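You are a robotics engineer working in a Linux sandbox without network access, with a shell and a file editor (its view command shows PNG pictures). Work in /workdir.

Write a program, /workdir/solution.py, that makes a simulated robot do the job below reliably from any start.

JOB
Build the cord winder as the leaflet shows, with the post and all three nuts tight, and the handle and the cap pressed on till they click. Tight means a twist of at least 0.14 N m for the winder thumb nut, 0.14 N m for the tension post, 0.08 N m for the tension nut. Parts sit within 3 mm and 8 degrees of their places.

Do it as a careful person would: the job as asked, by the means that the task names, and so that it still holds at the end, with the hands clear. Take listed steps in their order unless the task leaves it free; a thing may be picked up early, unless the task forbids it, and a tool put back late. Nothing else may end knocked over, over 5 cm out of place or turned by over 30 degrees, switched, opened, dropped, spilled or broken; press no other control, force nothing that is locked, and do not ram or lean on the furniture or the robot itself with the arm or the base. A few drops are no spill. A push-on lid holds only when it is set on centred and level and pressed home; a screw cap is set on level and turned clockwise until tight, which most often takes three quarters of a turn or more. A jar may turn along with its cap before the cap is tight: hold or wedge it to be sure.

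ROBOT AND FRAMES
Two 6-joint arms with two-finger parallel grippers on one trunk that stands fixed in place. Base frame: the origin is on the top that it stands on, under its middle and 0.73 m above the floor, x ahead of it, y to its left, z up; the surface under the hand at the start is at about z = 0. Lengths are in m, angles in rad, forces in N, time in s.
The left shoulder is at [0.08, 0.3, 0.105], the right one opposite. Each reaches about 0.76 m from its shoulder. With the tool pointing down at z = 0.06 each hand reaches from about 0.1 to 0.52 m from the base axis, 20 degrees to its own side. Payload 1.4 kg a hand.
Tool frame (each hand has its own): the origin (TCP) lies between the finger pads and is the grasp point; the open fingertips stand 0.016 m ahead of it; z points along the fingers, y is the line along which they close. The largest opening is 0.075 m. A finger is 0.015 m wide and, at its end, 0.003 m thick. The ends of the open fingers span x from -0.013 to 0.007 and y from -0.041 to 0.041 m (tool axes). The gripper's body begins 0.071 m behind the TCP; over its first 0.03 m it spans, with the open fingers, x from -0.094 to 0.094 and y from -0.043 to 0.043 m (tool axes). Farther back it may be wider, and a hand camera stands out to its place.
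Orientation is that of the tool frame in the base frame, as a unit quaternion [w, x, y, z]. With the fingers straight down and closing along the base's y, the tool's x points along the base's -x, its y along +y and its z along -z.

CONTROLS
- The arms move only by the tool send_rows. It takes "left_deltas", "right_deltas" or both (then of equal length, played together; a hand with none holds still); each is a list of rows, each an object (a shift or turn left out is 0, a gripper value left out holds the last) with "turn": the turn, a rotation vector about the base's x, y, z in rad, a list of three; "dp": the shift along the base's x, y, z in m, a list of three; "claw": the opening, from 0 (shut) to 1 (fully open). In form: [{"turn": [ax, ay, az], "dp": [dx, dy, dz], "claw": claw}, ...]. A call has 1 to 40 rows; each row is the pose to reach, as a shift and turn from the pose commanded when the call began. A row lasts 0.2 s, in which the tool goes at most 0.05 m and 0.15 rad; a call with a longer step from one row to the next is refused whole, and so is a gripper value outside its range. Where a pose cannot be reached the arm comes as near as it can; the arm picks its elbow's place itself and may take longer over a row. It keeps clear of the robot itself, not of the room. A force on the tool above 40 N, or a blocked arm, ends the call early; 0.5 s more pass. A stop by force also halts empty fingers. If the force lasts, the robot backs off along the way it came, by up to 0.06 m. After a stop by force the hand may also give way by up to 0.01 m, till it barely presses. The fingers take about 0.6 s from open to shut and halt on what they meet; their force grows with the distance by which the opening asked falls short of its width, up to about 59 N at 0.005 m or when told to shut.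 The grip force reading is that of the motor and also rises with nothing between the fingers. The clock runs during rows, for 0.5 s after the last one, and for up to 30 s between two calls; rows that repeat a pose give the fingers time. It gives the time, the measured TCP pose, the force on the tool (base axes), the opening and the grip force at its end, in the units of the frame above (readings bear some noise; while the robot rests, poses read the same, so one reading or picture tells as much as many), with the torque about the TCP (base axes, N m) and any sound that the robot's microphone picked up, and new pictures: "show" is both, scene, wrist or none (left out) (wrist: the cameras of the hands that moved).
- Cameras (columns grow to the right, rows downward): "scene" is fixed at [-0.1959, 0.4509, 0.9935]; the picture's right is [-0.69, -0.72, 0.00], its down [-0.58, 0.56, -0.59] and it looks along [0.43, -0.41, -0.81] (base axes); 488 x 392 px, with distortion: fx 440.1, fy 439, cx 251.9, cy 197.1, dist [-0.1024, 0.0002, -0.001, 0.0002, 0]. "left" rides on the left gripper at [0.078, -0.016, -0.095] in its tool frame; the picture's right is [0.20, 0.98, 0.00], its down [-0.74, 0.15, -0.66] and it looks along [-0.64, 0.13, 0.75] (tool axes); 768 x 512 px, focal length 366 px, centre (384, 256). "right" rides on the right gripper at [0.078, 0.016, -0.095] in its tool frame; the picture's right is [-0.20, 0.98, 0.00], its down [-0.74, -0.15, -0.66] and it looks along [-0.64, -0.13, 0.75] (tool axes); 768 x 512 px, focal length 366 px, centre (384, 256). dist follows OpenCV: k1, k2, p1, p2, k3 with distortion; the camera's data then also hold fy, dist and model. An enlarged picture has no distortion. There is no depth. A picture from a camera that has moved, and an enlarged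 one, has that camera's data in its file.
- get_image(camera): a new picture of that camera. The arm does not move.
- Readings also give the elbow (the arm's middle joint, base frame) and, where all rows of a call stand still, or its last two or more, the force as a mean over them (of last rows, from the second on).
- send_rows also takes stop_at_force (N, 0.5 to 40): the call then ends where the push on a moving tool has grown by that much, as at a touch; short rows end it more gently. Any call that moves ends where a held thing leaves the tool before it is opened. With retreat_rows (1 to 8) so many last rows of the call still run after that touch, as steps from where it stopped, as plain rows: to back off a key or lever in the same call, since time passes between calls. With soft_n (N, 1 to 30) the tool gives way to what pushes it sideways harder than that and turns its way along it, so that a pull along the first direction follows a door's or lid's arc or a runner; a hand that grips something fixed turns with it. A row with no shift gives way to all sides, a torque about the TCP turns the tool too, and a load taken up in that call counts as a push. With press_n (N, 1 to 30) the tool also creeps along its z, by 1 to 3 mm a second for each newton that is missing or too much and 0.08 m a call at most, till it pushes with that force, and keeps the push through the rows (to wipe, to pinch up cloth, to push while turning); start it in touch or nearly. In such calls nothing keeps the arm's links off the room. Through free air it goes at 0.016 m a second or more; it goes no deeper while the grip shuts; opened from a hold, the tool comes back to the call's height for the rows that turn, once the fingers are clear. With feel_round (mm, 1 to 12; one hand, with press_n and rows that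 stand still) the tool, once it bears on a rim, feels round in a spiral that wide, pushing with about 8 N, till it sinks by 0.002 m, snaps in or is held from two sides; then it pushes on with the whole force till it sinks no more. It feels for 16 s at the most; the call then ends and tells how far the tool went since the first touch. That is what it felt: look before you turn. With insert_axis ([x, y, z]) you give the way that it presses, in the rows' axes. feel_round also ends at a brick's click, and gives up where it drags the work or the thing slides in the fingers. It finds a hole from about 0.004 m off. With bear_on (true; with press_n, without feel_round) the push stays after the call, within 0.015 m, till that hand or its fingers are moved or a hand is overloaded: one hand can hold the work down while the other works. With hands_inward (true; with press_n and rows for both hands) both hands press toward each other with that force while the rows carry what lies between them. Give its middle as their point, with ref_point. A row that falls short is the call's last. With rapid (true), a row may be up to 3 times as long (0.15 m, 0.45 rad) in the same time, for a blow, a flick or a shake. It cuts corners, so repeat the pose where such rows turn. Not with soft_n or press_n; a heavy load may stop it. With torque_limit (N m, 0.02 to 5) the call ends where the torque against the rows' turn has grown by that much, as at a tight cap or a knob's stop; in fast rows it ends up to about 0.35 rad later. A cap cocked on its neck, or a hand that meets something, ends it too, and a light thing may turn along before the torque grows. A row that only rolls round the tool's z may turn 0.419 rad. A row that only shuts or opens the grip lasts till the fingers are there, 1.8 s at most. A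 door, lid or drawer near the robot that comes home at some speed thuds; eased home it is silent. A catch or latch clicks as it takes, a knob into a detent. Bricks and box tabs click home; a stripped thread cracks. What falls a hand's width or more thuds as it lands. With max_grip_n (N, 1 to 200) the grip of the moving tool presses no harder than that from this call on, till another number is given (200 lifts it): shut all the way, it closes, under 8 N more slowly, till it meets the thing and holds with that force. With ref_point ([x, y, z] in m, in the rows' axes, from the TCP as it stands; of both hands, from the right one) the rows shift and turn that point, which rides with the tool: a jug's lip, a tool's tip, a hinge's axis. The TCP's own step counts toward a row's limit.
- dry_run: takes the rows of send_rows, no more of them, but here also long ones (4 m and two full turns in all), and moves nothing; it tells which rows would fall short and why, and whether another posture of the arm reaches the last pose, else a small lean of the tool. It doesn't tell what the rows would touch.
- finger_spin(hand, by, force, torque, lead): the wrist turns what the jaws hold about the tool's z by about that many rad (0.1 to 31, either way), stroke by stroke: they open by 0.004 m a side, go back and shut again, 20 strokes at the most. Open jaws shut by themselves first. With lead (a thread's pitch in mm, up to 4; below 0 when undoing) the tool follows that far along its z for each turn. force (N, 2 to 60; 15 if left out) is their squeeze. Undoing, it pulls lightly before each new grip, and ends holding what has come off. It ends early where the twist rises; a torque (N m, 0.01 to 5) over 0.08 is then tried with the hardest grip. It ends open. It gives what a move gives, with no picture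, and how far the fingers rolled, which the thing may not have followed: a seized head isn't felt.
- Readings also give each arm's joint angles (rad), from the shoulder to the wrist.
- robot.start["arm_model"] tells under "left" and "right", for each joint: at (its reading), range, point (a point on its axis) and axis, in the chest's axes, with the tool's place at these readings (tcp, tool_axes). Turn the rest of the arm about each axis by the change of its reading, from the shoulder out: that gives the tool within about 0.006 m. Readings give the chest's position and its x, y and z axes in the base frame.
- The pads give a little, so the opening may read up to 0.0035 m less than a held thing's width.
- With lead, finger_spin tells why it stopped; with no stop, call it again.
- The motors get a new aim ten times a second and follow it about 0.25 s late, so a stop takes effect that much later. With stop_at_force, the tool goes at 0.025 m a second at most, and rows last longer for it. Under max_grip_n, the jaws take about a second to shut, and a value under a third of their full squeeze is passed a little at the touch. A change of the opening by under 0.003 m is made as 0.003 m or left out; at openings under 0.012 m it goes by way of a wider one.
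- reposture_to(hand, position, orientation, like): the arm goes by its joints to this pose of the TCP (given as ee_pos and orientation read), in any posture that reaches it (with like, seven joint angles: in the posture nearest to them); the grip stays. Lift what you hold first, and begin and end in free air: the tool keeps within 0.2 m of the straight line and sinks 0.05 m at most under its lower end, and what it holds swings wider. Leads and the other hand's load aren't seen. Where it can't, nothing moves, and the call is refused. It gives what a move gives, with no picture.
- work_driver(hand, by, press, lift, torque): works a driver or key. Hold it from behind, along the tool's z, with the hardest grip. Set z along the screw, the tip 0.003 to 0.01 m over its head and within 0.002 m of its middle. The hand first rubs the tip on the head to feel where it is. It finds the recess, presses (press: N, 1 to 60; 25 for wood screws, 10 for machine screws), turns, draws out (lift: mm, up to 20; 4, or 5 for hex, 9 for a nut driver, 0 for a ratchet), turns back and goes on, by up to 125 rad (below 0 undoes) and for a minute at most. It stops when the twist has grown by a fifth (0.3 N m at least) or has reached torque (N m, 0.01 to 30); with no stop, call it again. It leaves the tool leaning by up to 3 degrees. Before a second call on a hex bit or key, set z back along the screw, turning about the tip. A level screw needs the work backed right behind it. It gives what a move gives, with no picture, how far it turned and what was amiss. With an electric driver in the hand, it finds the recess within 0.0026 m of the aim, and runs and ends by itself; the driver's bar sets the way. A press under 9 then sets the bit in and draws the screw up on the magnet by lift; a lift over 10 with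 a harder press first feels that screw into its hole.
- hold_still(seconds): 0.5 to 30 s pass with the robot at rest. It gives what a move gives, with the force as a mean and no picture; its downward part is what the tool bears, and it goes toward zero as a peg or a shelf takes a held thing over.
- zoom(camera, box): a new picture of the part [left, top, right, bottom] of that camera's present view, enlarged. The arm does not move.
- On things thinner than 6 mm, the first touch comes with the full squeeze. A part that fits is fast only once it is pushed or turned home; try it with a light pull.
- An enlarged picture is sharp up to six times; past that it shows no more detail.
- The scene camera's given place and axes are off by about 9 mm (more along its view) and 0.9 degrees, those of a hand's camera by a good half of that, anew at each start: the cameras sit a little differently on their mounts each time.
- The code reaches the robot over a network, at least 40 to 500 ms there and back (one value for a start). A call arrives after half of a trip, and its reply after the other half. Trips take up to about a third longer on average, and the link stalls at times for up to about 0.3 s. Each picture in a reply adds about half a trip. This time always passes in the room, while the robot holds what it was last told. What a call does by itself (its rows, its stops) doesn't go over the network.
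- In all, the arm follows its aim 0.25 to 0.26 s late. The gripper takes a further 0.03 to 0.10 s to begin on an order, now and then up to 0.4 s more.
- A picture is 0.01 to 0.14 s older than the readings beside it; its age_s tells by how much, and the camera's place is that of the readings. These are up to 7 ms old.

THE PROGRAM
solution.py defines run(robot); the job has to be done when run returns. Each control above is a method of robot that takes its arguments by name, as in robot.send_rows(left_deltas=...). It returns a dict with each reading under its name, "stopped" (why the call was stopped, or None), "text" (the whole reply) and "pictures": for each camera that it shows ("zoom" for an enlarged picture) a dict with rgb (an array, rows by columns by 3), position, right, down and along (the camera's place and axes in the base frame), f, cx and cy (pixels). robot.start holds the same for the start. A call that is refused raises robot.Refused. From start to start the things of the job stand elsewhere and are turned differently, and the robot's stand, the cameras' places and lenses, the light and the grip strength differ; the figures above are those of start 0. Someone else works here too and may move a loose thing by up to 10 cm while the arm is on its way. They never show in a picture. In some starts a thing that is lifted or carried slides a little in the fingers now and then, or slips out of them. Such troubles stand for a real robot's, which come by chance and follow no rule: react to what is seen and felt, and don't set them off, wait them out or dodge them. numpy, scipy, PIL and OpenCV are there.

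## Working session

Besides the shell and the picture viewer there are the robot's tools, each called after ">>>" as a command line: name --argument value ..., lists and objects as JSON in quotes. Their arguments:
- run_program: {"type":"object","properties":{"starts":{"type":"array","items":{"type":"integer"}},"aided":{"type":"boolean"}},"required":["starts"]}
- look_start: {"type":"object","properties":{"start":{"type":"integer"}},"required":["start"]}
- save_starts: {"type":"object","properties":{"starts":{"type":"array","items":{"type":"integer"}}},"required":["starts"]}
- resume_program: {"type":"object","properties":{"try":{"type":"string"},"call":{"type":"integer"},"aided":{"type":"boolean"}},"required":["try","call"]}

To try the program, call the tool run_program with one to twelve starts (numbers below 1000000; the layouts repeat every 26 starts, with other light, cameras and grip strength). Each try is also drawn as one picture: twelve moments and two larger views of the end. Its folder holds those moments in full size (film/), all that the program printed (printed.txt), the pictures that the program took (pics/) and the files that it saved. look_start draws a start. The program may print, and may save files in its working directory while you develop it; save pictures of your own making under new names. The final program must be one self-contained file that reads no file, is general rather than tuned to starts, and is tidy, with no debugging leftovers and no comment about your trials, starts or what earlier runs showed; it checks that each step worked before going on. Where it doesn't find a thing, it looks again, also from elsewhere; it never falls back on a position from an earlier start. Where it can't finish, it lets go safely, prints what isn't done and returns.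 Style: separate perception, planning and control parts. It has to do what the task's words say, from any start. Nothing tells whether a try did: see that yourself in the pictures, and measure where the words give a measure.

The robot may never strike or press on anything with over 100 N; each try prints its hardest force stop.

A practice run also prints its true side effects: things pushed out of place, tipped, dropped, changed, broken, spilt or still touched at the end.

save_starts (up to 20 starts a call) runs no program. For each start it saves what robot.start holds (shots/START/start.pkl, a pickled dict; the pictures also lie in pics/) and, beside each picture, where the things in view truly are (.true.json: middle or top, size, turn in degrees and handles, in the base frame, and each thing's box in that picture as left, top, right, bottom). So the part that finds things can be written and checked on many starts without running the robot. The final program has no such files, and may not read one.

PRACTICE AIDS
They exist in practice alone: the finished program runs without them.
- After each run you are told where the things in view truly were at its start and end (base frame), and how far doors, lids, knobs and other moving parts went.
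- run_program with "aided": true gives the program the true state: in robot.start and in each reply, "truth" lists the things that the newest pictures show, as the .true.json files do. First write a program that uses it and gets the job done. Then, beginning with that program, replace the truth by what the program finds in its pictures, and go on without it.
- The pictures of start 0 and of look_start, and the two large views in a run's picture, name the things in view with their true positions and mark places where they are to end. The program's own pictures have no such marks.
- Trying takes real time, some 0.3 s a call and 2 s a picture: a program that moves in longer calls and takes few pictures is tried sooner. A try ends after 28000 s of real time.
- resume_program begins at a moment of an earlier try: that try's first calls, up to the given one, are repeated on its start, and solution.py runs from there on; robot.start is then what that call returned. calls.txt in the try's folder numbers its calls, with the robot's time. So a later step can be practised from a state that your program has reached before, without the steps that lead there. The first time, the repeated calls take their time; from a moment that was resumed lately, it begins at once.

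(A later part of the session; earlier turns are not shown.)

```bash
cd /workdir && cat src/j_skills.py src/k_job.py
```

```text
# ======================================================================================
# Control: taking, leaving and fitting parts
# ======================================================================================

class Hold:
    """A part in a hand."""

    def __init__(self, rig, arm, part, grasp):
        self.rig, self.arm, self.part, self.kind, self.grasp = rig, arm, part, part.kind, grasp
        self.origin, rig.hold = part.pose, self
        rig.room.things.remove(part)

    @classmethod
    def take(cls, rig, part, taking):
        """Go over a loose part, look at it once more, come down, grip it and lift it."""
        arm, grasp, others = rig.arms[taking.arm.side], taking.grasp, rig.room.without(part).things
        below = room_below(part, grasp, taking.gap, ground_of(part, others))
        view = cls.hover(rig, arm, part, taking)
        rig.sight_board(view)
        picture = arm.enlarged(view, part.middle, part.mesh.size + 14 * MM)
        fit = refit_part(view, picture, part, 13 * MM, others, rig.height_doubt(view, part.middle))
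        DEV.note('refit', view, part=part, fit=fit)  #DEV
        if fit.support < 0.3:
            raise Trouble(f"the {part.kind.name} is not where it was")
        part.pose = view.camera @ fit.pose
        cls.come_down(arm, part, grasp)
        sunk = arm.touch_down(part.pose @ grasp.hand, Grasp.PAD, below, 9 * MM) if below < 4.5 * MM else None
        DEV.say('  touch below %.1f' % (below * 1e3), sunk and sunk * 1e3, arm.force)  #DEV
        if sunk is not None:
            if sunk < below - 7 * MM:
                raise Trouble(f"the fingers met something over the {part.kind.name}")
            part.pose = along_sight(view, part.pose, part.middle, below - sunk)
            arm.glide(shifted(part.pose @ grasp.hand, -min(below, 0.7 * MM) * EZ))
        hold = cls.close(rig, arm, part, grasp)
        arm.withdraw(Taking.LIFT, Taking.DRAW)
        return hold

    @staticmethod
    def hover(rig, arm, part, taking):
        rig.use(arm)
        rig.travel(arm, arm.model.solve(backed_off(part.pose @ taking.grasp.hand, Taking.LIFT, Taking.DRAW)), taking.gap)
        return rig.look(arm)

    @staticmethod
    def come_down(arm, part, grasp):
        goal = part.pose @ grasp.hand
        arm.glide(backed_off(goal, Taking.LIFT + 2 * MM), 10 * MM)
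        arm.trim(Grasp.PAD, apply(goal, Grasp.PAD), 1.5 * MM, 2)
        arm.glide(goal, 7 * MM)
        if (apply(arm.hand, Grasp.PAD) - apply(goal, Grasp.PAD))[2] > 7 * MM:
            raise Trouble(f"the fingers met something over the {part.kind.name}")

    @classmethod
    def close(cls, rig, arm, part, grasp):
        miss = arm.settle(part.pose @ grasp.hand, Grasp.PAD)
        arm.grip(part.kind.squeeze)
        DEV.say('  closed gap %.1f of %.1f' % (arm.gap * 1e3, grasp.width * 1e3), miss * 1e3, arm.force)  #DEV
        if not -4.5 * MM < arm.gap - grasp.width < 2.5 * MM:
            raise Trouble(f"the fingers did not close on the {part.kind.name}")
        return cls(rig, arm, part, grasp.closed(inv(part.pose) @ arm.hand))

    @property
    def pose(self):
        return self.arm.hand @ inv(self.grasp.hand)

    @property
    def foot(self):
        """The middle of the part's lower end, in the hand's frame."""
        return apply(inv(self.grasp.hand), self.kind.height * EZ * (self.pose[2, 2] < 0))

    def is_held(self):
        return self.arm.gap > max(self.grasp.width - 9 * MM, 3 * MM)

    def look(self):
        """Find how the part sits between the fingers. Gives the view."""
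        if not self.is_held():
            raise Trouble(f"the {self.kind.name} has slipped out")
        view = self.rig.look(self.arm)
        picture = self.arm.enlarged(view, apply(self.pose, self.part.mesh.centre), self.part.mesh.size + 6 * MM)
        fit = fit_load(view, picture, self.kind, self.grasp.hand)
        DEV.say('  load sup %.2f' % fit.support, difference(self.arm.model.mount @ fit.pose, inv(self.grasp.hand)) * DEV.U6)  #DEV
        DEV.note('load', view, part=self.part, fit=fit, hand=self.grasp.hand)  #DEV
        if fit.support > 0.25:
            self.grasp = Grasp(self.kind, inv(self.arm.model.mount @ fit.pose), self.grasp.width)
        return view

    def carry_over(self, goal):
        """Carry the part to the lift above the best pose of a goal. Gives that pose."""
        cost, T = goal.best(self.arm.model, self.rig.room_of(self.arm), self.grasp)
        if cost == np.inf:
            cost, T = goal.best(self.arm.model, self.rig.room_of(self.arm), self.grasp, -3 * MM)
        if cost == np.inf:
            raise Trouble(f"the {self.kind.name} cannot be left as it is held")
        self.rig.travel(self.arm, self.arm.model.solve(shifted(T, goal.lift * EZ) @ self.grasp.hand), load=self.grasp.load)
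        return T

    def glide(self, T, pace=15 * MM):
        self.arm.glide(T @ self.grasp.hand, pace)

    def release(self):
        self.arm.relax()
        self.arm.set_gap(min(self.grasp.width + Grasp.ROOM_TO_LEAVE + MM, FULL_OPENING))

    def let_go(self, lift, T=None):
        """Leave the part, which then is at the pose T if that is known better than the hand tells."""
        self.part.pose = self.pose if T is None else T
        self.release()
        self.rig.hold = None
        self.rig.room.things.append(self.part)
        self.arm.withdraw(lift)

    def set_down(self, goal):
        T = self.carry_over(goal)
        self.look()
        self.glide(shifted(T, 6 * MM * EZ))
        self.arm.touch_down(T @ self.grasp.hand, self.foot, -MM, 7 * MM)
        self.let_go(goal.lift, self.kind.grounded(self.pose, self.kind.bottom(T)))

    def gauge(self, view, T):
        """Correct how deep the part is thought to sit in the hand, by standing it where its pose is known to be T."""
        self.glide(shifted(T, 7 * MM * EZ), 8 * MM)
        sunk = self.arm.touch_down(T @ self.grasp.hand, self.foot, 0.0, 6 * MM)
        DEV.say('  gauge', sunk and sunk * 1e3)  #DEV
        if sunk is not None and abs(sunk) < 6 * MM:
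            sight = apply(self.pose, self.part.mesh.centre) - apply(self.arm.hand, view.arm.mount[:3, 3])
            self.grasp.hand = inv(shifted(self.pose, sight * sunk / min(sight[2], -0.05))) @ self.arm.hand
        self.glide(shifted(T, 4 * MM * EZ))

    def lead_through(self, seat, gate, tooth=0.0):
        """Lower the part past a height over its seat at which it may catch. Gives the seat as turned, or None."""
        arm, random, foot = self.arm, np.random.default_rng(round(self.arm.reply["clock"])), self.foot
        for attempt in range(12 if tooth else 6):
            aim = turned(seat, tooth * ((attempt + 1) // 2) * (-1) ** attempt * EZ)
            if attempt > 1 and not tooth:
                aim = shifted(aim, heading(random.uniform(0, 2 * np.pi)) * 0.35 * MM * attempt)
            target = apply(aim @ self.grasp.hand, foot)
            self.glide(shifted(aim, (gate + 3 * MM) * EZ), 8 * MM)
            if not tooth:
                arm.trim(foot, target, 0.5 * MM, 4)
            e0 = apply(arm.hand, foot) - target  #DEV
            self.glide(shifted(aim, (gate - 7 * MM) * EZ), 2.5 * MM)
            DEV.gate(self, gate, attempt, e0, apply(arm.hand, foot) - target)  #DEV
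            if (apply(arm.hand, foot) - target)[2] < gate - 2.8 * MM:
                return aim
        return None

    def press_home(self):
        """Press down ever harder till the part clicks. Tells whether it did."""
        arm = self.arm
        arm.grip(200)
        for force in (8, 15, 22, 28, 34, 40, 45):
            if self.rig.clicked() or arm.force[2] > 32:
                break
            arm.exert(self.pose[:3, 3], -force * EZ)
            DEV.say('  press', force, arm.force, self.pose[2, 3] * 1e3, arm.heard)  #DEV
        return self.rig.clicked()


class Screwing:
    """Turns a part that sits on its thread home, stroke by stroke, and tightens it."""

    def __init__(self, hold, seat, twist):
        self.hold, self.arm, self.axis, self.twist = hold, hold.arm, seat[:3, 3], twist
        self.body = hold.rig.body(hold.arm, hold.grasp.width + Grasp.ROOM_TO_LEAVE + MM)
        self.squeeze = 80 * twist + 4

    def arc_of(self, hand):
        return arc_nearest(screwing_arcs(self.body, hand, self.axis, MM))

    def run(self):
        """Tells whether the part has become tight."""
        arm, kind = self.arm, self.hold.kind
        self.start_thread()
        hand = turned(arm.hand, swing_between(arm.hand[:3, 2], -EZ))
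        hand[:3, 3] = self.axis + (kind.waists[0, 1] + 2 * MM + FINGER_TIP[0, 2]) * EZ
        arc = self.arc_of(hand)
        if arc is None:
            raise Trouble(f"there is no room to turn the {kind.name}")
        self.hold.release()
        at, turned_by = np.clip(0, *arc), 0.0
        arm.glide(turned(hand, at * EZ))
        DEV.say('  arc', np.array(arc) / DEG)  #DEV
        while turned_by < 16 * 2 * np.pi:
            arm.circle(hand, self.axis, at, arc[1])
            arm.grip(self.squeeze)
            if not self.hold.is_held():
                raise Trouble(f"the {kind.name} is not on its thread")
            stiff = self.stroke(hand, arc[1], arc[0])
            turned_by += arc[1] - arc[0]
            self.hold.release()
            at = self.angle_of(hand, arc[0])
            if stiff or turned_by > 7 * 2 * np.pi:
                start = min(arc[0] + 100 * DEG, arc[1])
                arm.circle(hand, self.axis, at, start)
                if self.tighten(hand, start, arc[0]):
                    return True
                self.hold.release()
                at = self.angle_of(hand, start)
        return False

    def angle_of(self, hand, near):
        """By how much the hand is turned from a pose."""
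        return near + wrap(azimuth(self.arm.hand[:3, 0]) - azimuth(hand[:3, 0]) - near)

    def start_thread(self):
        """Press lightly while turning the part back and then forward, without letting go of it."""
        hand = shifted(self.arm.hand, (self.axis - self.hold.pose[:3, 3]) * [1, 1, 0])
        arc = self.arc_of(hand)
        if arc and arc[0] <= 0 <= arc[1]:
            self.arm.grip(self.squeeze)
            self.stroke(hand, 0, arc[1], 2.5)
            self.stroke(hand, arc[1], arc[0], 2.5)

    def stroke(self, hand, start, end, force=1.5):
        """Turn with a light grip, in which a seated part slips. Tells whether the part resisted."""
        try:
            self.arm.circle(hand, self.axis, start, end, force)
        except Trouble:
            DEV.say('  stroke stopped', self.arm.reply['stopped'])  #DEV
            if np.linalg.norm(self.arm.force) > 20:
                raise
            return True
        DEV.stroke(self, hand, end)  #DEV
        return self.arm.twist > 0.07 + 0.35 * self.twist

    def tighten(self, hand, start, end):
        """Turn by small steps with the hardest grip. Tells whether the twist rose well over what makes the part tight."""
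        arm, enough, twists = self.arm, 0.11 + 1.8 * self.twist, [0.0]
        arm.grip(200)
        for angle in np.arange(start - 4 * DEG, end, -4 * DEG):
            arm.follow(arm.model.solve(turned(hand, angle * EZ)[None]))
            twists.append(arm.twist)
            DEV.twisted(self, hand, angle)  #DEV
            if twists[-1] > enough or len(twists) > 8 and max(twists) < 0.14:
                break
        return max(twists) > 0.85 * enough


# ======================================================================================
# The job
# ======================================================================================

class Step:
    """One part of the leaflet and its place on the plate, or on the crank wheel where x is None (lengths in mm).

    gates: the heights over its place at which it has to find a way in.
    tooth: the turn in degrees by which to feel for teeth or flats at the last gate.
    twist: the torque in N m that makes it tight. snaps: it is pressed on till it clicks.
    end: the height over its place to which the hand leads it before it is fastened or let go."""

    def __init__(self, name, kind, x, z, gates, tooth=0, twist=0.0, snaps=False, flipped=False, end=-3):
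        self.name, self.kind, self.on_crank, self.twist, self.snaps = name, kind, x is None, twist, snaps
        self.place = pose(np.array([PIN_X if x is None else x, 0, z]) * MM) @ (kind.flip if flipped else np.eye(4))
        self.gates, self.tooth, self.fastens, self.end = np.array(gates) * MM, tooth * DEG, bool(twist or snaps), end * MM


STEPS = [Step("reel pinion", PINION, REEL_X, 16, [80.4, 71.5]),
         Step("idler gear", IDLER, IDLER_X, 16, [26.4, 19.5, 9.4], tooth=4),
         Step("crank wheel", CRANK, CRANK_X, 16, [48, 39.5, 9.4], tooth=3),
         Step("crank handle", HANDLE, None, 38, [24], snaps=True, end=5),
         Step("idler cap", CAP, IDLER_X, 36.8, [5.6], snaps=True),
         Step("thumb nut on the crank wheel", THUMB_NUT, CRANK_X, 55, [9], twist=0.14, end=2),
         Step("drive flange", DRIVE_FLANGE, REEL_X, 29.5, [66.9, 56.5, 5.5], tooth=12),
         Step("reel core", CORE, REEL_X, 35.3, [61.1, 5.6]),
         Step("top flange", TOP_FLANGE, REEL_X, 73, [23.4, 13, 5.7]),
         Step("thumb nut on the reel", THUMB_NUT, REEL_X, 87, [9.4], twist=0.14, end=2),
         Step("tension post", POST, POST_X, 5.9, [8.1], twist=0.14, end=1),
         Step("lower tension disc", DISC, POST_X, 46.7, [25.6], end=1.5),
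         Step("upper tension disc", DISC, POST_X, 51.4, [24.6], flipped=True, end=1.5),
         Step("tension spring", SPRING, POST_X, 52.4, [23.6], end=1),
         Step("cord guide", GUIDE, SLOT_X, 2, [12]),
         Step("tension nut", TENSION_NUT, POST_X, 66, [10], twist=0.08, end=3)]


class Handling:
    """Finds loose parts and gets them into a hand in the right way."""

    def __init__(self, rig, survey):
        self.rig, self.room, self.survey = rig, rig.room, survey

    def rooms(self, part):
        return {arm.model: self.rig.room_of(arm).without(part) for arm in self.rig.arms.values()}

    def takings(self, part, awkward=False):
        grasps = grasps_of(part, ground_of(part, self.room.things), awkward)
        found = [taking for arm, room in self.rooms(part).items() for taking in takings_of(arm, room, part, grasps)]
        return sorted(found, key=lambda taking: taking.cost)

    def spots(self, part):
        ground = np.argwhere(grown(self.survey.tabletop, -12)) * SEARCH_GRID.pitch + SEARCH_GRID.corner
        return free_spots(self.room.without(part), ground, list(self.rooms(part)), part)

    def find(self, kind, upright=1.0):
        """A loose part of a kind, freshly looked at; one with its z as upright as given is preferred."""
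        for _ in range(5):
            if kind in self.survey.missing() and (kind is DISC or not self.survey.loose(kind)):
                self.survey.search([kind], self.survey.last_known.get(kind))
            parts = self.survey.loose(kind)
            if not parts:
                break
            part = min(parts, key=lambda part: -part.pose[2, 2] * upright)
            if self.survey.inspect(part):
                return part
        raise Trouble(f"the {kind.name} cannot be found")

    def plan(self, part, goal_for):
        """The cost of getting a part to a goal, the first taking, and the layover to which that leads, if any."""
        plans = []
        for awkward in (False, True):
            plans.append(plan_fetching(self.rooms(part), part, self.takings(part, awkward), goal_for, self.spots(part)))
            if plans[-1][1]:
                break
        return plans[-1]

    def fetch(self, step, goal_for):
        """Take the step's part so that it can be brought to its goal, first turning it or making room if need be."""
        for _ in range(8):
            part = self.find(step.kind, step.place[2, 2])
            cost, taking, layover = self.plan(part, goal_for)
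            DEV.say(' plan %.1f' % cost, taking and (taking.arm.side, round(taking.grasp.lean / DEG)), 'layover' if layover else '')  #DEV
            if taking is None:
                self.make_room(part, goal_for)
                continue
            hold = Hold.take(self.rig, part, taking)
            if layover is None:
                return hold
            hold.set_down(layover.goal_for(hold.grasp))
        raise Trouble(f"the {step.kind.name} cannot be brought the right way up")

    def make_room(self, part, goal_for):
        """Move one of the loose parts that keep the hands from a part."""
        neighbours = sorted((other for other in self.survey.loose() if other is not part),
                            key=lambda other: np.linalg.norm(other.middle - part.middle) - other.mesh.size)[:4]
        things = self.room.things
        for group in [[other] for other in neighbours] + [neighbours]:
            self.room.things = [thing for thing in things if thing not in group]
            helps = self.plan(part, goal_for)[1] is not None
            self.room.things = things
            if helps and any(self.set_aside(other) for other in group):
                return
        raise Trouble(f"the {part.kind.name} cannot be taken as it lies")

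    def set_aside(self, part):
        """Move a part to a roomy place. Tells whether that could be done, or the part has gone by itself."""
        if not self.survey.inspect(part):
            return True
        layover = Layover(part, self.spots(part))
        for awkward in (False, True):
            taking = plan_transfer(self.rooms(part), self.takings(part, awkward), layover.goal_for)[1]
            if taking:
                DEV.say(' aside', part.kind.name, taking.arm.side, round(taking.grasp.lean / DEG))  #DEV
                hold = Hold.take(self.rig, part, taking)
                hold.set_down(layover.goal_for(hold.grasp))
                return True
        return False

    def put_away(self, hold):
        """Leave a part that is in a hand at a roomy place, or else where it was taken."""
        lying = Thing(hold.part.mesh, hold.kind.flip, hold.kind)
        goal = Layover(lying, self.spots(hold.part)).goal_for(hold.grasp)
        hold.set_down(Goal(np.concatenate([goal.poses, hold.origin[None]]), np.r_[goal.costs, 20], goal.lift))


class Job:
    """Builds the winder step by step."""

    def __init__(self, robot):
        self.rig = Rig(robot)
        self.room, self.survey, self.handling = self.rig.room, None, None
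        self.placed, self.fastened, self.done = {}, set(), []

    def prepare(self):
        """Find everything, and clear the plate."""
        self.survey = Survey(self.rig, *self.rig.get_bearings())
        self.handling = Handling(self.rig, self.survey)
        self.survey.search(KIT)
        self.room.things = [thing for thing in self.room.things if thing.mesh is not LOW_THINGS]
        DEV.surveyed(self)  #DEV

    def persist(self, action, tries):
        """Repeat an action till it tells that it is done, recovering from troubles. Tells whether it came to that."""
        for _ in range(tries):
            try:
                self.recover()
                if action():
                    return True
            except Trouble as trouble:
                print("Trying again, as", trouble)
                self.rig.troubled = True
        return False

    def recover(self):
        """After a trouble, get the working hand empty and clear."""
        hold, arm = self.rig.hold, self.rig.working
        if hold and hold.part in self.survey.mounted:
            hold.let_go(30 * MM)
        elif hold and hold.is_held():
            hold.arm.rise(20 * MM)
            self.handling.put_away(hold)
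        elif hold:
            hold.part.pose, self.rig.hold = hold.pose, None
            self.survey.forget(hold.part)
        if self.rig.troubled and arm:
            arm.relax()
            arm.set_gap(min(arm.gap + 8 * MM * (arm.gap < self.rig.NARROW or arm.squeezing), FULL_OPENING))
            arm.rise(30 * MM)
        self.rig.troubled = False

    def clear_plate(self):
        """Move one loose part off the plate. Tells whether none is left that could be moved."""
        plate = Room(thing for thing in self.room.things if thing.mesh is PLATE)
        for part in self.survey.loose():
            over = apply(part.pose, part.kind.skin[:, :3]) * [1, 1, 0] + 5 * MM * EZ
            if plate.gaps(over, 0.0, 10 * MM).min() < -4 * MM and self.handling.set_aside(part):
                return False
        return True

    def build(self):
        for step in STEPS:
            DEV.step(self, step)  #DEV
            self.persist(self.clear_plate, 8)
            if not self.persist(functools.partial(self.advance, step), 12):
                return
            self.done.append(step)

    def finish(self):
        """Let go, park the arms and tell what is not done."""
        self.persist(lambda: self.rig.working is None or self.rig.park(self.rig.working) is None, 4)
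        left = [step.name for step in STEPS if step not in self.done]
        print("Not done: " + ", ".join(left) if left else "The cord winder is built.")

    @property
    def crank(self):
        return next((part for part in self.placed.values() if part.kind is CRANK), None)

    def seat_of(self, step):
        return (self.crank.pose if step.on_crank else self.rig.calibration.plate) @ step.place

    def goal_of(self, step, grasp):
        """The ways to put a step's part, so held, in its place; one to be pressed or screwed is best held from above."""
        kind = step.kind
        turns = np.pi + np.arange(-75, 76, 7.5) * DEG if kind is CRANK else np.array([0, np.pi]) if kind is GUIDE else full_circle(24)
        costs = 3 * np.abs(turns - np.pi) * (kind is CRANK) + 2.0 * (step.fastens and grasp.lean > 10 * DEG)
        return Goal(spun(self.seat_of(step), turns), costs, step.gates[0] + 9 * MM)

    def advance(self, step):
        """Bring a step's part one stage on: onto its spindle, down to its seat, or fast. Tells whether it is built in."""
        height = self.check(step) if step in self.placed else None
        if height is not None and height < 2.5 * MM and (step in self.fastened or not step.fastens):
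            return True
        hold, seat = self.put_on(step) if height is None else self.retake(step, height)
        for gate in step.gates[1:]:
            if height is None or gate < height + 3 * MM:
                seat = hold.lead_through(seat, gate, step.tooth * (gate == step.gates[-1]))
            if seat is None:
                raise Trouble(f"the {step.name} does not go down")
        if height is not None or step.gates[-1] - 7 * MM > step.end:
            hold.glide(shifted(seat, step.end * EZ), 5 * MM)
        left = hold.pose
        if step.fastens and hold.grasp.lean < 12 * DEG:
            if hold.press_home() if step.snaps else Screwing(hold, seat, step.twist).run():
                self.fastened.add(step)
            left = seat
        hold.let_go(max(30 * MM, step.gates[0] - 12 * MM), left)
        return False

    def sight_seat(self, step, arm, view, load=()):
        """The motion that takes a step's seat from where it is thought to be to where a view shows it."""
        shift = self.rig.misplacement(view, load)
        if step.on_crank:
            crank = self.crank
            picture = arm.enlarged(view, crank.middle, crank.mesh.size + 10 * MM)
            fit = fit_seated(view, picture, CRANK, shift @ crank.pose, [*self.room.without(crank).things, *load])
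            DEV.say('  crank', fit.support, fit.visible, difference(view.camera @ fit.pose, shift @ crank.pose) * DEV.U6)  #DEV
            if fit.support > 0.35:
                seen, before = view.camera @ fit.pose, shift @ self.seat_of(step)
                crank.pose = upright(*crank.pose[:3, 3], azimuth((inv(shift) @ seen)[:3, 0]))
                shift = shifted(shift, (apply(seen, step.place[:3, 3]) - before[:3, 3]) * [1, 1, 0])
        return shift

    def put_on(self, step):
        """Fetch the step's part and lead it past its first gate. Gives the hold and the seat as the hand finds it."""
        hold = self.handling.fetch(step, functools.partial(self.goal_of, step))
        goal = self.goal_of(step, hold.grasp)
        turn = inv(self.seat_of(step)) @ hold.carry_over(goal)
        self.rig.listen()
        for _ in range(3):
            view, planned = hold.look(), self.seat_of(step) @ turn
            seat = self.sight_seat(step, hold.arm, view, [Thing(hold.part.mesh, hold.pose, hold.kind)]) @ planned
            DEV.hover(hold, seat, planned)  #DEV
            if step.kind is POST:
                hold.gauge(view, shifted(seat, step.gates[0] * EZ + 9 * MM * self.rig.calibration.plate[:3, 0]))
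            found = hold.lead_through(seat, step.gates[0])
            if found is not None:
                self.placed[step] = hold.part
                self.survey.mounted.add(hold.part)
                self.fastened.discard(step)
                return hold, found
            hold.glide(shifted(seat, goal.lift * EZ))
        raise Trouble(f"the {step.name} does not go on")

    def retake(self, step, height):
        """Grip a part that is on its spindle at a height over its seat; a part to be fastened is gripped from above."""
        part = self.placed[step]
        ground = part.kind.bottom(part.pose) - 5 * MM * (part.kind is DISC)
        grasps = [grasp for grasp in grasps_of(part, ground) if grasp.lean < 10 * DEG or not step.fastens]
        takings = [taking for arm, room in self.handling.rooms(part).items() for taking in takings_of(arm, room, part, grasps)]
        if not takings:
            raise Trouble(f"the {step.name} cannot be gripped where it is")
        taking = min(takings, key=lambda taking: taking.cost + 3 * taking.grasp.lean)
        arm = self.rig.arms[taking.arm.side]
        part.pose = self.sight_seat(step, arm, Hold.hover(self.rig, arm, part, taking)) @ part.pose
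        Hold.come_down(arm, part, taking.grasp)
        return Hold.close(self.rig, arm, part, taking.grasp), shifted(part.pose, -height * EZ)

    def check(self, step):
        """How high over its seat a placed part is seen to be; None if it is not there after all."""
        part, avoid, best = self.placed[step], [], None
        rises = np.unique(np.round(np.r_[0, 4 * MM, 8 * MM, step.gates[1:], step.gates[0] - 4 * MM], 3))
        for attempt in range(3):
            arm = self.rig.working
            near = arm and not attempt and np.linalg.norm(arm.hand[:3, 3] - part.middle) < 0.13
            arm, view = (arm, self.rig.look(arm)) if near else self.rig.look_at(part.middle, part.mesh.size, avoid)
            avoid.append(unit(view.camera[:3, 3] - part.middle))
            seat = self.seat_of(step)
            seat = turned(seat, (azimuth(part.pose[:3, 0]) - azimuth(seat[:3, 0])) * EZ)
            shown = self.sight_seat(step, arm, view) @ seat
            picture = arm.enlarged(view, part.middle, part.mesh.size + 12 * MM + 0.5 * rises[-1])
            others = self.room.without(part).things
            fit = fit_seated(view, picture, step.kind, shown, others, rises)
            seen = Thing(part.mesh, view.camera @ fit.pose, part.kind)
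            miss = difference(seen.pose, shown)
            DEV.checked(view, step, fit, miss, shown)  #DEV
            if fit.visible > 0.25 and np.linalg.norm(miss[:2]) < 3.5 * MM and Scan(view).has_colour(seen, others):
                best = max(best or (0,), (fit.support, miss[2], miss[5]))
                if fit.support > 0.4 and miss[2] < 2.5 * MM or fit.support > 0.5 and step.fastens and step not in self.fastened:
                    break
        if best is None or best[0] < 0.3:
            self.survey.forget(self.placed.pop(step))
            return None
        _, height, turn = best
        seat = self.seat_of(step)
        seat = turned(seat, (azimuth(part.pose[:3, 0]) - azimuth(seat[:3, 0]) + turn) * EZ)
        part.pose = shifted(seat, height * (height > 2.5 * MM) * EZ)
        return height


def run(robot):
    job = Job(robot)
    DEV.job = job  #DEV
    try:
        job.prepare()
        job.build()
    except Trouble as trouble:
        print("Giving up, as", trouble)
        job.rig.troubled = True
    job.finish()
```

```bash
cd /workdir && cat src/i_rig.py src/i_survey.py; cat src/e_calibration.py
```

```text
# ======================================================================================
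# Control: getting about and looking
# ======================================================================================

class Rig:
    """Both arms in the room. One of them works at a time, while the other is parked."""

    NARROW = 15 * MM
    # Joint angles of the right arm, mirrored for the left one.
    PARKED = np.array([0, -0.45, 0.4, -0.1, 0, 0])
    FIRST_VIEWS = np.array([[0.3, -0.2, -0.1, -0.1, 0.6, -1.9], [0.75, -0.55, 0.45, -0.1, 0, 0],
                            [1.05, -0.4, 0.2, -0.15, -0.6, 1.9], [0.55, -0.35, 0.1, -0.15, -0.8, 1.9]])

    def __init__(self, robot):
        self.calibration = Calibration(robot.start)
        self.arms = {side: Arm(robot, model) for side, model in self.calibration.arms.items()}
        self.room = Room([Thing(POLE, np.eye(4))] + [Thing(SHOULDER, upright(*arm.kinematics.origin[:2])) for arm in self.arms.values()])
        self.postures = {side: random_postures(arm.model) for side, arm in self.arms.items()}
        self.working, self.hold, self.troubled, self.last_view = None, None, False, {}

    @staticmethod
    def sided(arm, q):
        return q * (1 if arm.side == "right" else np.array([-1, 1, 1, 1, -1, -1]))

    def other(self, arm):
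        return self.arms["left" if arm.side == "right" else "right"]

    def room_of(self, arm):
        """The room with the other arm parked in it."""
        return Room([*self.room.things, Thing(FOLDED_ARM, upright(*self.other(arm).kinematics.origin[:2]))])

    def body(self, arm, gap=0.0, load=None, without=()):
        return Body(arm.model, self.room_of(arm).without(*without), max(gap, arm.gap), load)

    def use(self, arm):
        if self.working not in (None, arm):
            self.park(self.working)
        self.working = arm

    def park(self, arm):
        self.travel(arm, self.PARKED)
        self.working = None

    def travel(self, arm, q, gap=None, load=None, without=()):
        """Go to joint angles by a free route, setting the fingers to a gap on the way."""
        route = self.body(arm, gap or 0.0, load, without).route(arm.q, q)
        if route is None:
            raise Trouble(f"there is no free way for the {arm.side} arm")
        arm.move(route, claw=gap)

    def look(self, arm):
        self.last_view[arm.side] = view = arm.view()
        DEV.view(self, view)  #DEV
        return view

    def listen(self):
        for arm in self.arms.values():
            arm.heard = ""

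    def clicked(self):
        """Whether something has clicked since the robot began to listen."""
        return any(word in arm.heard for arm in self.arms.values() for word in ("snap", "click"))

    def first_views(self, arm, yaw):
        """Look over the middle of the table from near the shoulder, turned by a yaw."""
        views = []
        self.use(arm)
        for q, gap in zip(self.sided(arm, self.FIRST_VIEWS + [yaw, 0, 0, 0, 0, 0]), (30 * MM, self.NARROW, FULL_OPENING, self.NARROW)):
            route = first_reachable(self.body(arm, gap), arm.q, q[None])
            if route:
                arm.move(route, claw=gap)
                views.append(self.look(arm))
        return views

    def get_bearings(self):
        """Find the plate, the leaflet, the board and the arms' errors. Gives the leaflet's stand and the views taken."""
        for arm in self.arms.values():
            arm.reposture(self.PARKED)
        views, stand, unseen = [], None, [Thing(LOW_THINGS, np.eye(4))]
        for arm in self.arms.values():
            own = []
            for yaw in (0, 0.3, -0.3, 0.6):
                own += self.first_views(arm, yaw)
                arm.model.mount, support = fit_mount(own[-4:]) if own else (arm.model.mount, 0.0)
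                waiting = own if support > 0.35 else []
                for _ in range(2):
                    waiting = [view for view in waiting if not sight_plate(self.calibration, view)]
                if stand is None and own:
                    stand = find_leaflet(views + own)
                    if stand is not None:
                        unseen.append(Thing(TALL_THINGS, stand))
                        self.room.things += [Thing(LEAFLET, stand @ LEAFLET_FACE), Thing(BEHIND_LEAFLET, stand), *unseen]
                if support > 0.35 and stand is not None and self.calibration.plate is not None:
                    break
            else:
                raise Trouble(f"the {arm.side} camera does not show its fingers, the plate and the leaflet")
            self.room.things = [thing for thing in self.room.things if thing.mesh is not PLATE] + [Thing(PLATE, self.calibration.plate)]
            views += own + self.calibrate(arm, 6)
        self.calibration.anchor()
        stand = next(T for T in (find_leaflet(views[::2]), stand) if T is not None)
        places = {PLATE: self.calibration.plate, LEAFLET: stand @ LEAFLET_FACE, BEHIND_LEAFLET: stand}
        for thing in self.room.things:
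            thing.pose = places.get(thing.mesh, thing.pose)
        self.room.things.remove(unseen[1])
        return stand, views

    def calibrate(self, arm, count):
        """Look at the plate from the postures that tell most about the arm."""
        plate, postures, views = self.calibration.plate, self.postures[arm.side], []
        outline = apply(plate, lattice(np.linspace(-150, 120, 6), [-45, 45], [PLATE_TOP]) * MM)
        quality = sharpness(self.last_view[arm.side], postures, outline)
        worth = np.sqrt(np.minimum(quality, 1.3).mean(1)) * ((quality > 0).mean(1) > 0.7)
        choice = np.argsort(-worth * np.random.default_rng(2).uniform(0.7, 1, len(worth)))[:min(300, (worth > 0).sum())]
        self.use(arm)
        choice = choice[self.body(arm).clearance(postures[choice]) > Body.MARGIN + 4 * MM][:80]
        for _ in range(min(count, len(choice))):
            choice = np.array(sorted(choice, key=lambda i: -worth[i] * self.calibration.gain(arm.side, postures[i])))
            route = first_reachable(self.body(arm), arm.q, postures[choice])
            if route is None:
                break
            arm.move(route)
            choice = choice[np.abs(postures[choice] - route[-1]).max(1) > 0.01]
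            views.append(self.look(arm))
            sight_plate(self.calibration, views[-1])
        return views

    def look_at(self, point, radius, avoid=(), axis=None):
        """Bring a camera near a point, looking from none of the directions to avoid. Gives its arm and the view."""
        def remoteness(arm):
            distance = np.linalg.norm((arm.kinematics.origin - point)[:2])
            return max(distance, 0.45) - 0.01 * (arm is self.working) + 0.001 * distance

        for arm in sorted(self.arms.values(), key=remoteness):
            body = self.body(arm, self.NARROW)
            route = first_reachable(body, arm.q, viewing_postures(body, arm.q, point, radius, avoid, axis))
            if route:
                self.use(arm)
                arm.move(route, claw=self.NARROW)
                return arm, self.look(arm)
        raise Trouble("no camera can be brought near enough")

    def sight_board(self, view):
        """Improve the calibration with the board's edges, if the view shows enough of them."""
        for board in (thing for thing in self.room.things if thing.mesh is BOARD):
            spread = 9 * self.calibration.doubt(view, board.middle) + spread_of(3 * MM, 0.5 * DEG)
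            fit = fit_in_view(view, BOARD, board.pose, spread, (16, 11, 7, 4, 2.5, 2), count=900)
            DEV.say('  board sup %.2f vis %.2f' % (fit.support, fit.visible), difference(view.camera @ fit.pose, board.pose) * DEV.U6)  #DEV
            if fit.support > 0.45 and fit.visible > 0.3:
                self.calibration.add(view, fit, 0.0)

    def height_doubt(self, view, point):
        """How far off the view may be in the height of a point."""
        up = view.camera[2, :3]
        return 1.5 * np.sqrt(up @ self.calibration.doubt(view, point)[:3, :3] @ up) + 0.5 * MM

    def misplacement(self, view, load=()):
        """The motion that takes things on the plate from where they are to where this view shows them."""
        plate, back = self.calibration.plate, inv(view.camera)
        near = [thing for thing in (*self.room.things, *load) if thing.kind and np.linalg.norm(thing.middle - plate[:3, 3]) < 0.22]
        fit = fit_in_view(view, PLATE, plate, 9 * self.calibration.doubt(view, plate[:3, 3]), (7, 5, 3, 2, 2),
                          others=[(thing.mesh, back @ thing.pose) for thing in near], count=1000)
        if fit.support < 0.4:
            return np.eye(4)
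        self.calibration.add(view, fit)
        return view.camera @ fit.pose @ inv(plate)


class Survey:
    """Keeps the things in the room in step with what the cameras show, and searches for missing parts."""

    POINTS = lattice(np.arange(-0.15, 0.85, 0.03), np.arange(-0.9, 0.8, 0.03), [5 * MM])

    def __init__(self, rig, stand, views):
        self.rig, self.room, self.stand = rig, rig.room, stand
        self.bare = self.tabletop = np.zeros(SEARCH_GRID.shape, bool)
        self.mounted, self.riddles, self.last_known = set(), [], {}
        for view in views:
            self.chart(Scan(view))
        self.seek_board(views)

    def loose(self, kind=None):
        """The parts that are not on the plate's spindles, or those of one kind."""
        return [thing for thing in self.room.things if thing.kind and kind in (None, thing.kind) and thing not in self.mounted]

    def missing(self):
        known = [thing.kind for thing in self.room.things]
        return {kind for kind in KIT if known.count(kind) < KIT.count(kind)}

    def forget(self, part):
        self.last_known[part.kind] = part.middle
        self.mounted.discard(part)
        if part in self.room.things:
            self.room.things.remove(part)

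    def has_board(self):
        return any(thing.mesh is BOARD for thing in self.room.things)

    def seek_board(self, views):
        place = None if self.has_board() else find_board(views)
        if place is not None:
            self.room.things.append(Thing(BOARD, place))

    def chart(self, scan):
        """Note where the table is bare, and from that how far it reaches and where the cones stand."""
        near = SEARCH_GRID.distance_to(scan.view.camera[:3, 3]) < 1.6 * scan.view.camera[2, 3]
        self.bare = self.bare | grown(scan.view.from_above(scan.table.astype(np.float32), SEARCH_GRID) > 0.9, -1) & near
        if grown(self.bare, -2).any():
            self.tabletop = tabletop_of(self.bare)
            self.room.things = [thing for thing in self.room.things if thing.mesh is not CONE]
            self.room.things += possible_cones(self.stand, grown(self.bare, 1), self.tabletop)

    def notice(self, arm, view):
        """Forget the parts that a view shows to be gone, and find those that are missing. Gives the scan."""
        scan = Scan(view)
        self.chart(scan)
        self.seek_board([view])
        for part in self.loose():
            if scan.lacks(part, self.rig.room_of(arm).without(part).things):
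                DEV.say('  gone', part.kind.name, part.middle * 1e3)  #DEV
                self.forget(part)
        if self.missing():
            scan.compare(self.rig.room_of(arm).things, self.tabletop)
        blobs = blobs_of(scan.strange)
        while blobs and self.missing():
            blob = blobs.pop(0) & scan.strange
            part = self.identify(arm, scan, blob)
            if part:
                self.room.things.append(part)
                scan.explain(part)
                blobs[:0] = blobs_of(grown(grown(blob & scan.strange, -2), 2))
        return scan

    def identify(self, arm, scan, blob):
        """The part that a patch of a view shows, or None; a patch that may be a missing part is kept as a riddle."""
        view, leads = scan.view, scan.leads(blob)
        wanted = {kind: point for kind, point in leads.items() if kind in self.missing()}
        if not wanted:
            return None
        point = np.mean(list(leads.values()), axis=0)
        direction = unit(view.camera[:3, 3] - point)
        if scan.distance(point) < 0.5 and direction[2] > 0.45:
            radius = max(np.linalg.norm(at - point) + 1.3 * kind.mesh.size for kind, at in leads.items()) + 10 * MM
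            picture = arm.enlarged(view, point, radius)
            whole = not (grown(blob, 3) & scan.hand).any() and view.picture.contains(view.pixels(point), 30)
            for guesses, choice in [(resting_guesses, leads), (leaning_guesses, wanted)][:1 + whole]:
                for part in likely_parts(view, picture, choice, self.room.things, guesses):
                    DEV.found(scan, part, guesses, self.is_new(part))  #DEV
                    if scan.bears_out(part) and self.is_new(part):
                        return part
        DEV.say('  riddle', point * 1e3, [k.name.split()[-1] for k in wanted], int(blob.sum() / (scan.scale(point) * MM) ** 2))  #DEV
        self.riddles.append((point, set(wanted), direction))
        return None

    def is_new(self, part):
        return all(np.linalg.norm(other.middle - part.middle) > 0.9 * part.mesh.size for other in self.loose(part.kind))

    def outlooks(self, arm):
        """High postures over the table, and how well each of them shows each of the survey's points."""
        q = self.rig.postures[arm.side][:3000]
        hands = arm.model.hand(q)[:, :3, 3]
        q = q[self.tabletop[SEARCH_GRID.index(hands)] & (hands[:, 2] > 0.11)]
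        shown = [np.clip(sharpness(self.rig.last_view[arm.side], batch, self.POINTS) * 4 - 2.7, 0, 1).astype(np.float16)
                 for batch in np.array_split(q, 30)]
        return q, np.vstack(shown)

    def interest(self, near):
        """How likely a missing part is at each of the survey's points."""
        cells = SEARCH_GRID.index(self.POINTS)
        reach = np.min([np.linalg.norm(self.POINTS - arm.kinematics.origin, axis=1) for arm in self.rig.arms.values()], 0)
        tall = Room(thing for thing in self.room.things if thing.mesh in (SHOULDER, POLE, LEAFLET, BEHIND_LEAFLET))
        able = (reach < 0.8) & (tall.gaps(self.POINTS, 0.0, 10 * MM) > 0) & grown(self.tabletop, 20)[cells]
        likely = np.where(self.tabletop[cells], np.where(grown(self.bare, -1)[cells], 0.15, 1.0), 0.3)
        if near is not None:
            likely = 0.01 * likely + 2 * np.exp(-(np.linalg.norm((self.POINTS - near)[:, :2], axis=1) / 0.11) ** 2)
        return able * likely

    def look_about(self, outlooks, interest):
        """Take the view that shows most of what is of interest, and lose interest in what it showed."""
        gains = {arm: shown.astype(np.float32) @ interest * (1.3 if arm is self.rig.working else 1) for arm, (_, shown) in outlooks.items()}
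        for arm in sorted(gains, key=lambda arm: -gains[arm].max(initial=0)):
            q, shown = outlooks[arm]
            route = first_reachable(self.rig.body(arm, Rig.NARROW), arm.q, q[np.argsort(-gains[arm])[:400]])
            if route:
                self.rig.use(arm)
                arm.move(route, claw=Rig.NARROW)
                scan = self.notice(arm, self.rig.look(arm))
                plain = scan.view.from_above(np.float32(~scan.hidden(self.rig.room_of(arm).things)), SEARCH_GRID)
                interest *= 1 - shown[np.abs(q - route[-1]).sum(1).argmin()] * (0.3 + 0.6 * plain[SEARCH_GRID.index(self.POINTS)])
                return

    def solve_riddle(self, kinds, visited):
        """Look closely at the patch that was most often taken for one of the kinds. Tells whether there was one."""
        def beside(point, riddles):
            return [riddle for riddle in riddles if np.linalg.norm((riddle[0] - point)[:2]) < 25 * MM]

        riddles = [riddle for riddle in self.riddles if riddle[1] & kinds and len(beside(riddle[0], visited)) < 2
                   and not any(part.kind in riddle[1] and np.linalg.norm(part.middle - riddle[0]) < part.mesh.size for part in self.loose())]
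        if not riddles:
            return False
        point = max(riddles, key=lambda riddle: min(len(beside(riddle[0], riddles)), 4) - 5 * len(beside(riddle[0], visited)))[0]
        self.riddles = [riddle for riddle in self.riddles if np.linalg.norm((riddle[0] - point)[:2]) >= 25 * MM]
        avoid = [direction for _, _, direction in beside(point, visited)]
        arm, view = self.rig.look_at(point, 45 * MM, avoid)
        visited.append((point, kinds, unit(view.camera[:3, 3] - point)))
        self.notice(arm, view)
        return True

    def search(self, kinds, near=None, views=30):
        """Look about till none of the kinds is missing, beginning near a point if one is given."""
        outlooks = {arm: self.outlooks(arm) for arm in self.rig.arms.values()}
        interest, visited = self.interest(near), []
        for count in range(views):
            wanted = set(kinds) & self.missing()
            if not wanted:
                break
            DEV.say(' search', count, [k.name.split()[-1] for k in wanted], 'interest %.1f' % interest.sum())  #DEV
            if count < (6 if near is None else 0) or count % 3 == 2 or not self.solve_riddle(wanted, visited):
                self.look_about(outlooks, interest)

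    def inspect(self, part):
        """Look closely at a loose part to learn just how it lies. Tells whether it is there."""
        kind, poll, avoid = part.kind, Poll(part.kind), []
        for _ in range(4):
            lying = kind.blind and abs(part.pose[2, 2]) < 0.5
            arm, view = self.rig.look_at(part.middle, part.mesh.size, avoid, part.pose[:3, 2] if lying else None)
            avoid.append(unit(view.camera[:3, 3] - part.middle))
            self.notice(arm, view)
            if part not in self.room.things:
                return False
            picture, others = arm.enlarged(view, part.middle, part.mesh.size + 16 * MM), self.room.without(part).things
            fits = search_part(view, picture, kind, part.middle, 16 * MM, others)
            if not fits or fits[0].support < 0.45 or at_rest(view, kind, view.camera @ fits[0].pose, others) is None:
                fits += search_part(view, picture, kind, part.middle, 12 * MM, others, leaning_guesses)
            fits = sorted((fit for fit in fits if fit.visible > 0.5), key=lambda fit: -fit.evidence)
            unsure = fits and kind.blind and abs(bore_contrast(picture, kind, fits[0].pose)[1]) < 0.3
            poll.add(view, fits, 0.1 if unsure else 1.0)
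            DEV.inspected(view, part, fits, poll)  #DEV
            if poll.votes:
                part.pose, lead = poll.result()
                if lead > 0.12:
                    return True
        if sum(weight for _, weight in poll.votes) < 0.15:
            self.forget(part)
        return part in self.room.things


# ======================================================================================
# Perception: where the hands truly are
# ======================================================================================

class TrueArm:
    """The true hand and camera of one arm for given readings.

    Its errors: six joint offsets, six amounts of play, four of sag, a step of the base and a step of the hand."""

    PLAY = np.array([3.3, 1.2, 1.2, 1.2, 1.2, 1.2]) * 1e-3
    SPREAD = np.r_[[1.8 * DEG] * 6, [1.2e-3] * 6, [0.5 * DEG] * 4,
                   [3 * MM] * 3, [0.7 * DEG] * 3, [2.5 * MM] * 3, [0.8 * DEG] * 3]

    def __init__(self, side, start):
        self.side, self.kinematics = side, Kinematics(side, start)
        read_hand = self.kinematics.forward(self.kinematics.from_reply(start))
        self.mount = self.read_mount = inv(read_hand) @ Picture(start["pictures"][side]).read_pose
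        self.set_errors(np.zeros(len(self.SPREAD)))

    def set_errors(self, errors):
        self.errors = errors
        self.offsets, self.play, self.sag = errors[:6], self.PLAY + errors[6:12], errors[12:16]
        self.base = shifted(turned(np.eye(4), errors[19:22], self.kinematics.origin), errors[16:19])
        self.tool = nudged(np.eye(4), errors[22:])

    @staticmethod
    def loads(q):
        """Rough shares of the arm's weight on the shoulder, elbow, pitch and swing joints."""
        fore = q[..., 1] + q[..., 2]
        return np.stack([np.sin(q[..., 1]) + np.cos(fore) - 1, np.cos(fore) - 1,
                         np.sin(fore + q[..., 3]), np.sin(q[..., 4])], -1)

    def bend(self, q, lag=0.0):
        """True less read joint angles; lag tells, from -1 to 1, at which end of its play each joint is."""
        bend = np.zeros(q.shape) + self.offsets + self.play * lag
        bend[..., 1:5] += self.sag * self.loads(q)
        return bend

    def links(self, q, lag=0.0):
        return self.base @ self.kinematics.links(q + self.bend(q, lag))

    def hand(self, q, lag=0.0):
        return self.links(q, lag)[..., 5, :, :] @ self.kinematics.TOOL @ self.tool

    def camera(self, q, lag=0.0):
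        return self.hand(q, lag) @ self.mount

    def solve(self, T):
        """The readings at which the hand truly has the poses T."""
        q = self.kinematics.inverse(inv(self.base) @ T @ inv(self.tool))
        return q - self.bend(q - self.offsets)

    def sensitivity(self, q, lag, point):
        """The step of a point that rides with the hand for a change of each error; the first six are the joints'."""
        joints = self.kinematics.jacobian(q + self.bend(q, lag), apply(inv(self.base), point))
        joints = np.kron(np.eye(2), self.base[:3, :3]) @ joints
        hand = self.hand(q, lag)
        return np.hstack([joints, joints * lag, joints[:, 1:5] * self.loads(q), carry(point - self.kinematics.origin),
                          carry(point - hand[:3, 3]) @ np.kron(np.eye(2), hand[:3, :3])])


class Calibration:
    """Both arms' errors and the plate's place, from sightings of the plate and of things that lie level."""

    JOINT_NOISE, STEP_NOISE = 1.2e-3, spread_of(0.25 * MM, 1e-3)

    def __init__(self, start):
        self.arms = {side: TrueArm(side, start) for side in ("right", "left")}
        count = len(TrueArm.SPREAD)
        self.slots = {side: slice(3 + i * count, 3 + (i + 1) * count) for i, side in enumerate(self.arms)}
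        self.firmness = np.diag(np.r_[1.0, 1.0, 1.0, TrueArm.SPREAD, TrueArm.SPREAD] ** -2.0)
        self.state, self.covariance = np.zeros(3 + 2 * count), np.linalg.inv(self.firmness)
        self.mean, self.plate, self.sightings, self.anchored = self.state.copy(), None, [], False

    def add(self, view, fit, level=None):
        """Take in a sighting: of the plate, or of a thing whose frame lies level at that height."""
        if self.plate is None:
            first = view.camera @ fit.pose
            self.mean[:3] = self.state[:3] = *first[:2, 3], azimuth(first[:3, 0])
        self.sightings.append((view.side, view.q, view.lag, fit, level))
        for _ in range(2):
            self.improve()
        if self.anchored:
            self.anchor()

    def anchor(self):
        """Fix the plate's place, so that the world's frame stays as it is, and sum up the sightings so far."""
        self.firmness = np.linalg.inv(self.covariance)
        self.firmness[:3, :3] += np.eye(3) * (not self.anchored) * 1e10
        self.covariance, self.mean = np.linalg.inv(self.firmness), self.state.copy()
        self.sightings, self.anchored = [], True

    def improve(self):
        normal, pull = self.firmness.copy(), self.firmness @ (self.mean - self.state)
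        for side, q, lag, fit, level in self.sightings:
            camera = self.arms[side].camera(q, lag)
            seen = camera @ fit.pose
            place = upright(*self.state[:2], 0, self.state[2]) if level is None else upright(*seen[:2, 3], level, azimuth(seen[:3, 0]))
            J, noise = self.linearised(side, q, lag, seen[:3, 3])
            information = in_axes(camera[:3, :3], fit.information)
            weight = np.linalg.solve(np.eye(6) + information @ noise, information)
            if level is not None:
                free = weight[:, [0, 1, 5]]
                weight = weight - free @ np.linalg.solve(free[[0, 1, 5]] + np.eye(3), free.T)
                J[:, :3] = 0
            miss = difference(seen, place)
            if self.plate is not None:
                leeway = np.linalg.solve(np.eye(6) + weight @ J @ self.covariance @ J.T, weight)
                weight = weight / (1 + miss @ leeway @ miss / 30)
            normal += J.T @ weight @ J
            pull -= J.T @ weight @ miss
        self.covariance = np.linalg.inv(normal)
        self.state = self.state + self.covariance @ pull
        self.plate = upright(*self.state[:2], 0, self.state[2])
        for side, arm in self.arms.items():
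            arm.set_errors(self.state[self.slots[side]])

    def linearised(self, side, q, lag, point):
        """How a point seen by a hand moves against the plate with the state, and what no state explains."""
        J = np.zeros((6, len(self.state)))
        J[:, self.slots[side]] = sensitivity = self.arms[side].sensitivity(q, lag, point)
        J[:, :3] = -carry(point - [*self.state[:2], 0])[:, [0, 1, 5]]
        return J, sensitivity[:, :6] @ sensitivity[:, :6].T * self.JOINT_NOISE ** 2 + self.STEP_NOISE

    def gain(self, side, q):
        """How much a sighting of the plate at these readings would tell."""
        J, noise = self.linearised(side, q, 0.0, self.plate[:3, 3])
        return np.linalg.slogdet(np.eye(6) + np.linalg.solve(noise + spread_of(0.5 * MM, 0.2 * DEG), J @ self.covariance @ J.T))[1]

    def doubt(self, view, point):
        """The covariance, in the camera's axes, of the pose in which a thing at the point will be seen."""
        J, noise = self.linearised(view.side, view.q, view.lag, point)
        return in_axes(view.camera[:3, :3].T, J @ self.covariance @ J.T + noise)


class View:
    """A wide picture from a hand, with the readings at which it was taken."""

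    def __init__(self, true_arm, q, lag, gap, picture):
        self.arm, self.side, self.q, self.lag, self.gap, self.picture = true_arm, true_arm.side, q, lag, gap, picture
        self.fingers, self.palm = hand_meshes(round(gap, 4), self.side)

    @property
    def camera(self):
        return self.arm.camera(self.q, self.lag)

    @property
    def hand_parts(self):
        """The meshes of the hand with their poses in the camera's axes."""
        return [(mesh, inv(self.arm.mount)) for mesh in (self.fingers, self.palm)]

    def hand_mask(self, picture, border):
        mask = np.zeros((picture.height, picture.width), np.uint8)
        for mesh, T in self.hand_parts:
            picture.paint(mask, mesh, T)
        return cv2.dilate(mask, np.ones((2 * border + 1,) * 2)) > 0

    def from_above(self, image, grid, z=0.0):
        """An image of this view's size, laid on the level z; zero where it does not reach."""
        camera = inv(self.camera)
        K = np.array([[self.picture.f, 0, self.picture.centre[0]], [0, self.picture.f, self.picture.centre[1]], [0, 0, 1]])
        H = K @ np.c_[camera[:3, 1] * grid.pitch, camera[:3, 0] * grid.pitch, apply(camera, [*grid.corner, z])]
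        laid = cv2.warpPerspective(image, H, grid.shape[::-1], flags=cv2.INTER_LINEAR | cv2.WARP_INVERSE_MAP)
        laid[grid.x * camera[2, 0] + grid.y * camera[2, 1] + z * camera[2, 2] + camera[2, 3] < 0.05] = 0
        return laid

    def pixels(self, points):
        return self.picture.project(apply(inv(self.camera), points))

    def on_level(self, pixels, z):
        camera = self.camera
        rays = self.picture.rays(pixels) @ camera[:3, :3].T
        return camera[:3, 3] + rays * (z - camera[2, 3]) / np.minimum(rays[..., 2:], -1e-3)


def fit_mount(views):
    """Where a camera sits on its hand, from the fingers' edges in several of its views."""
    prior, spread = inv(views[0].arm.read_mount), spread_of([4 * MM, 4 * MM, 9 * MM], 0.5 * DEG)
    hinge = carry(prior[:3, 3])
    spread = hinge @ spread @ hinge.T

    def refit(view, T, reaches):
        return fit_edges(view.picture, view.fingers, T, prior, spread, [(view.palm, T)], reaches)

    shifts = lattice(*(np.arange(-span, span + 0.1, pitch) * MM for span, pitch in ((12, 1), (12, 1), (27, 2))))
    guesses = []
    for view in views:
        edges = Edges(view.picture, view.fingers, prior, [(view.palm, prior)], 120)
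        maps = [cv2.blur(cv2.dilate(m, np.ones((3, 3))), (5, 5)) for m in view.picture.edge_maps()]
        score = sum(sample(maps[k], view.picture.project(point + shifts))
                    for point, k in zip(apply(prior, edges.points), direction_bins(edges.drawn(prior)[1])))
        guesses += [refit(view, shifted(prior, shifts[i]), (8, 6, 4, 2.5)).pose for i in np.argsort(-score)[[0, 4]]]
    best = max(guesses, key=lambda T: sum(refit(view, T, (2,)).support for view in views))
    fits = [refit(view, best, (5, 3, 2, 2)) for view in views]
    information = sum(fit.information for fit in fits) + np.linalg.inv(spread)
    pull = sum((fit.information + np.linalg.inv(spread) / len(fits)) @ difference(fit.pose, best) for fit in fits)
    return inv(nudged(best, np.linalg.solve(information, pull))), np.mean([fit.support for fit in fits])
```

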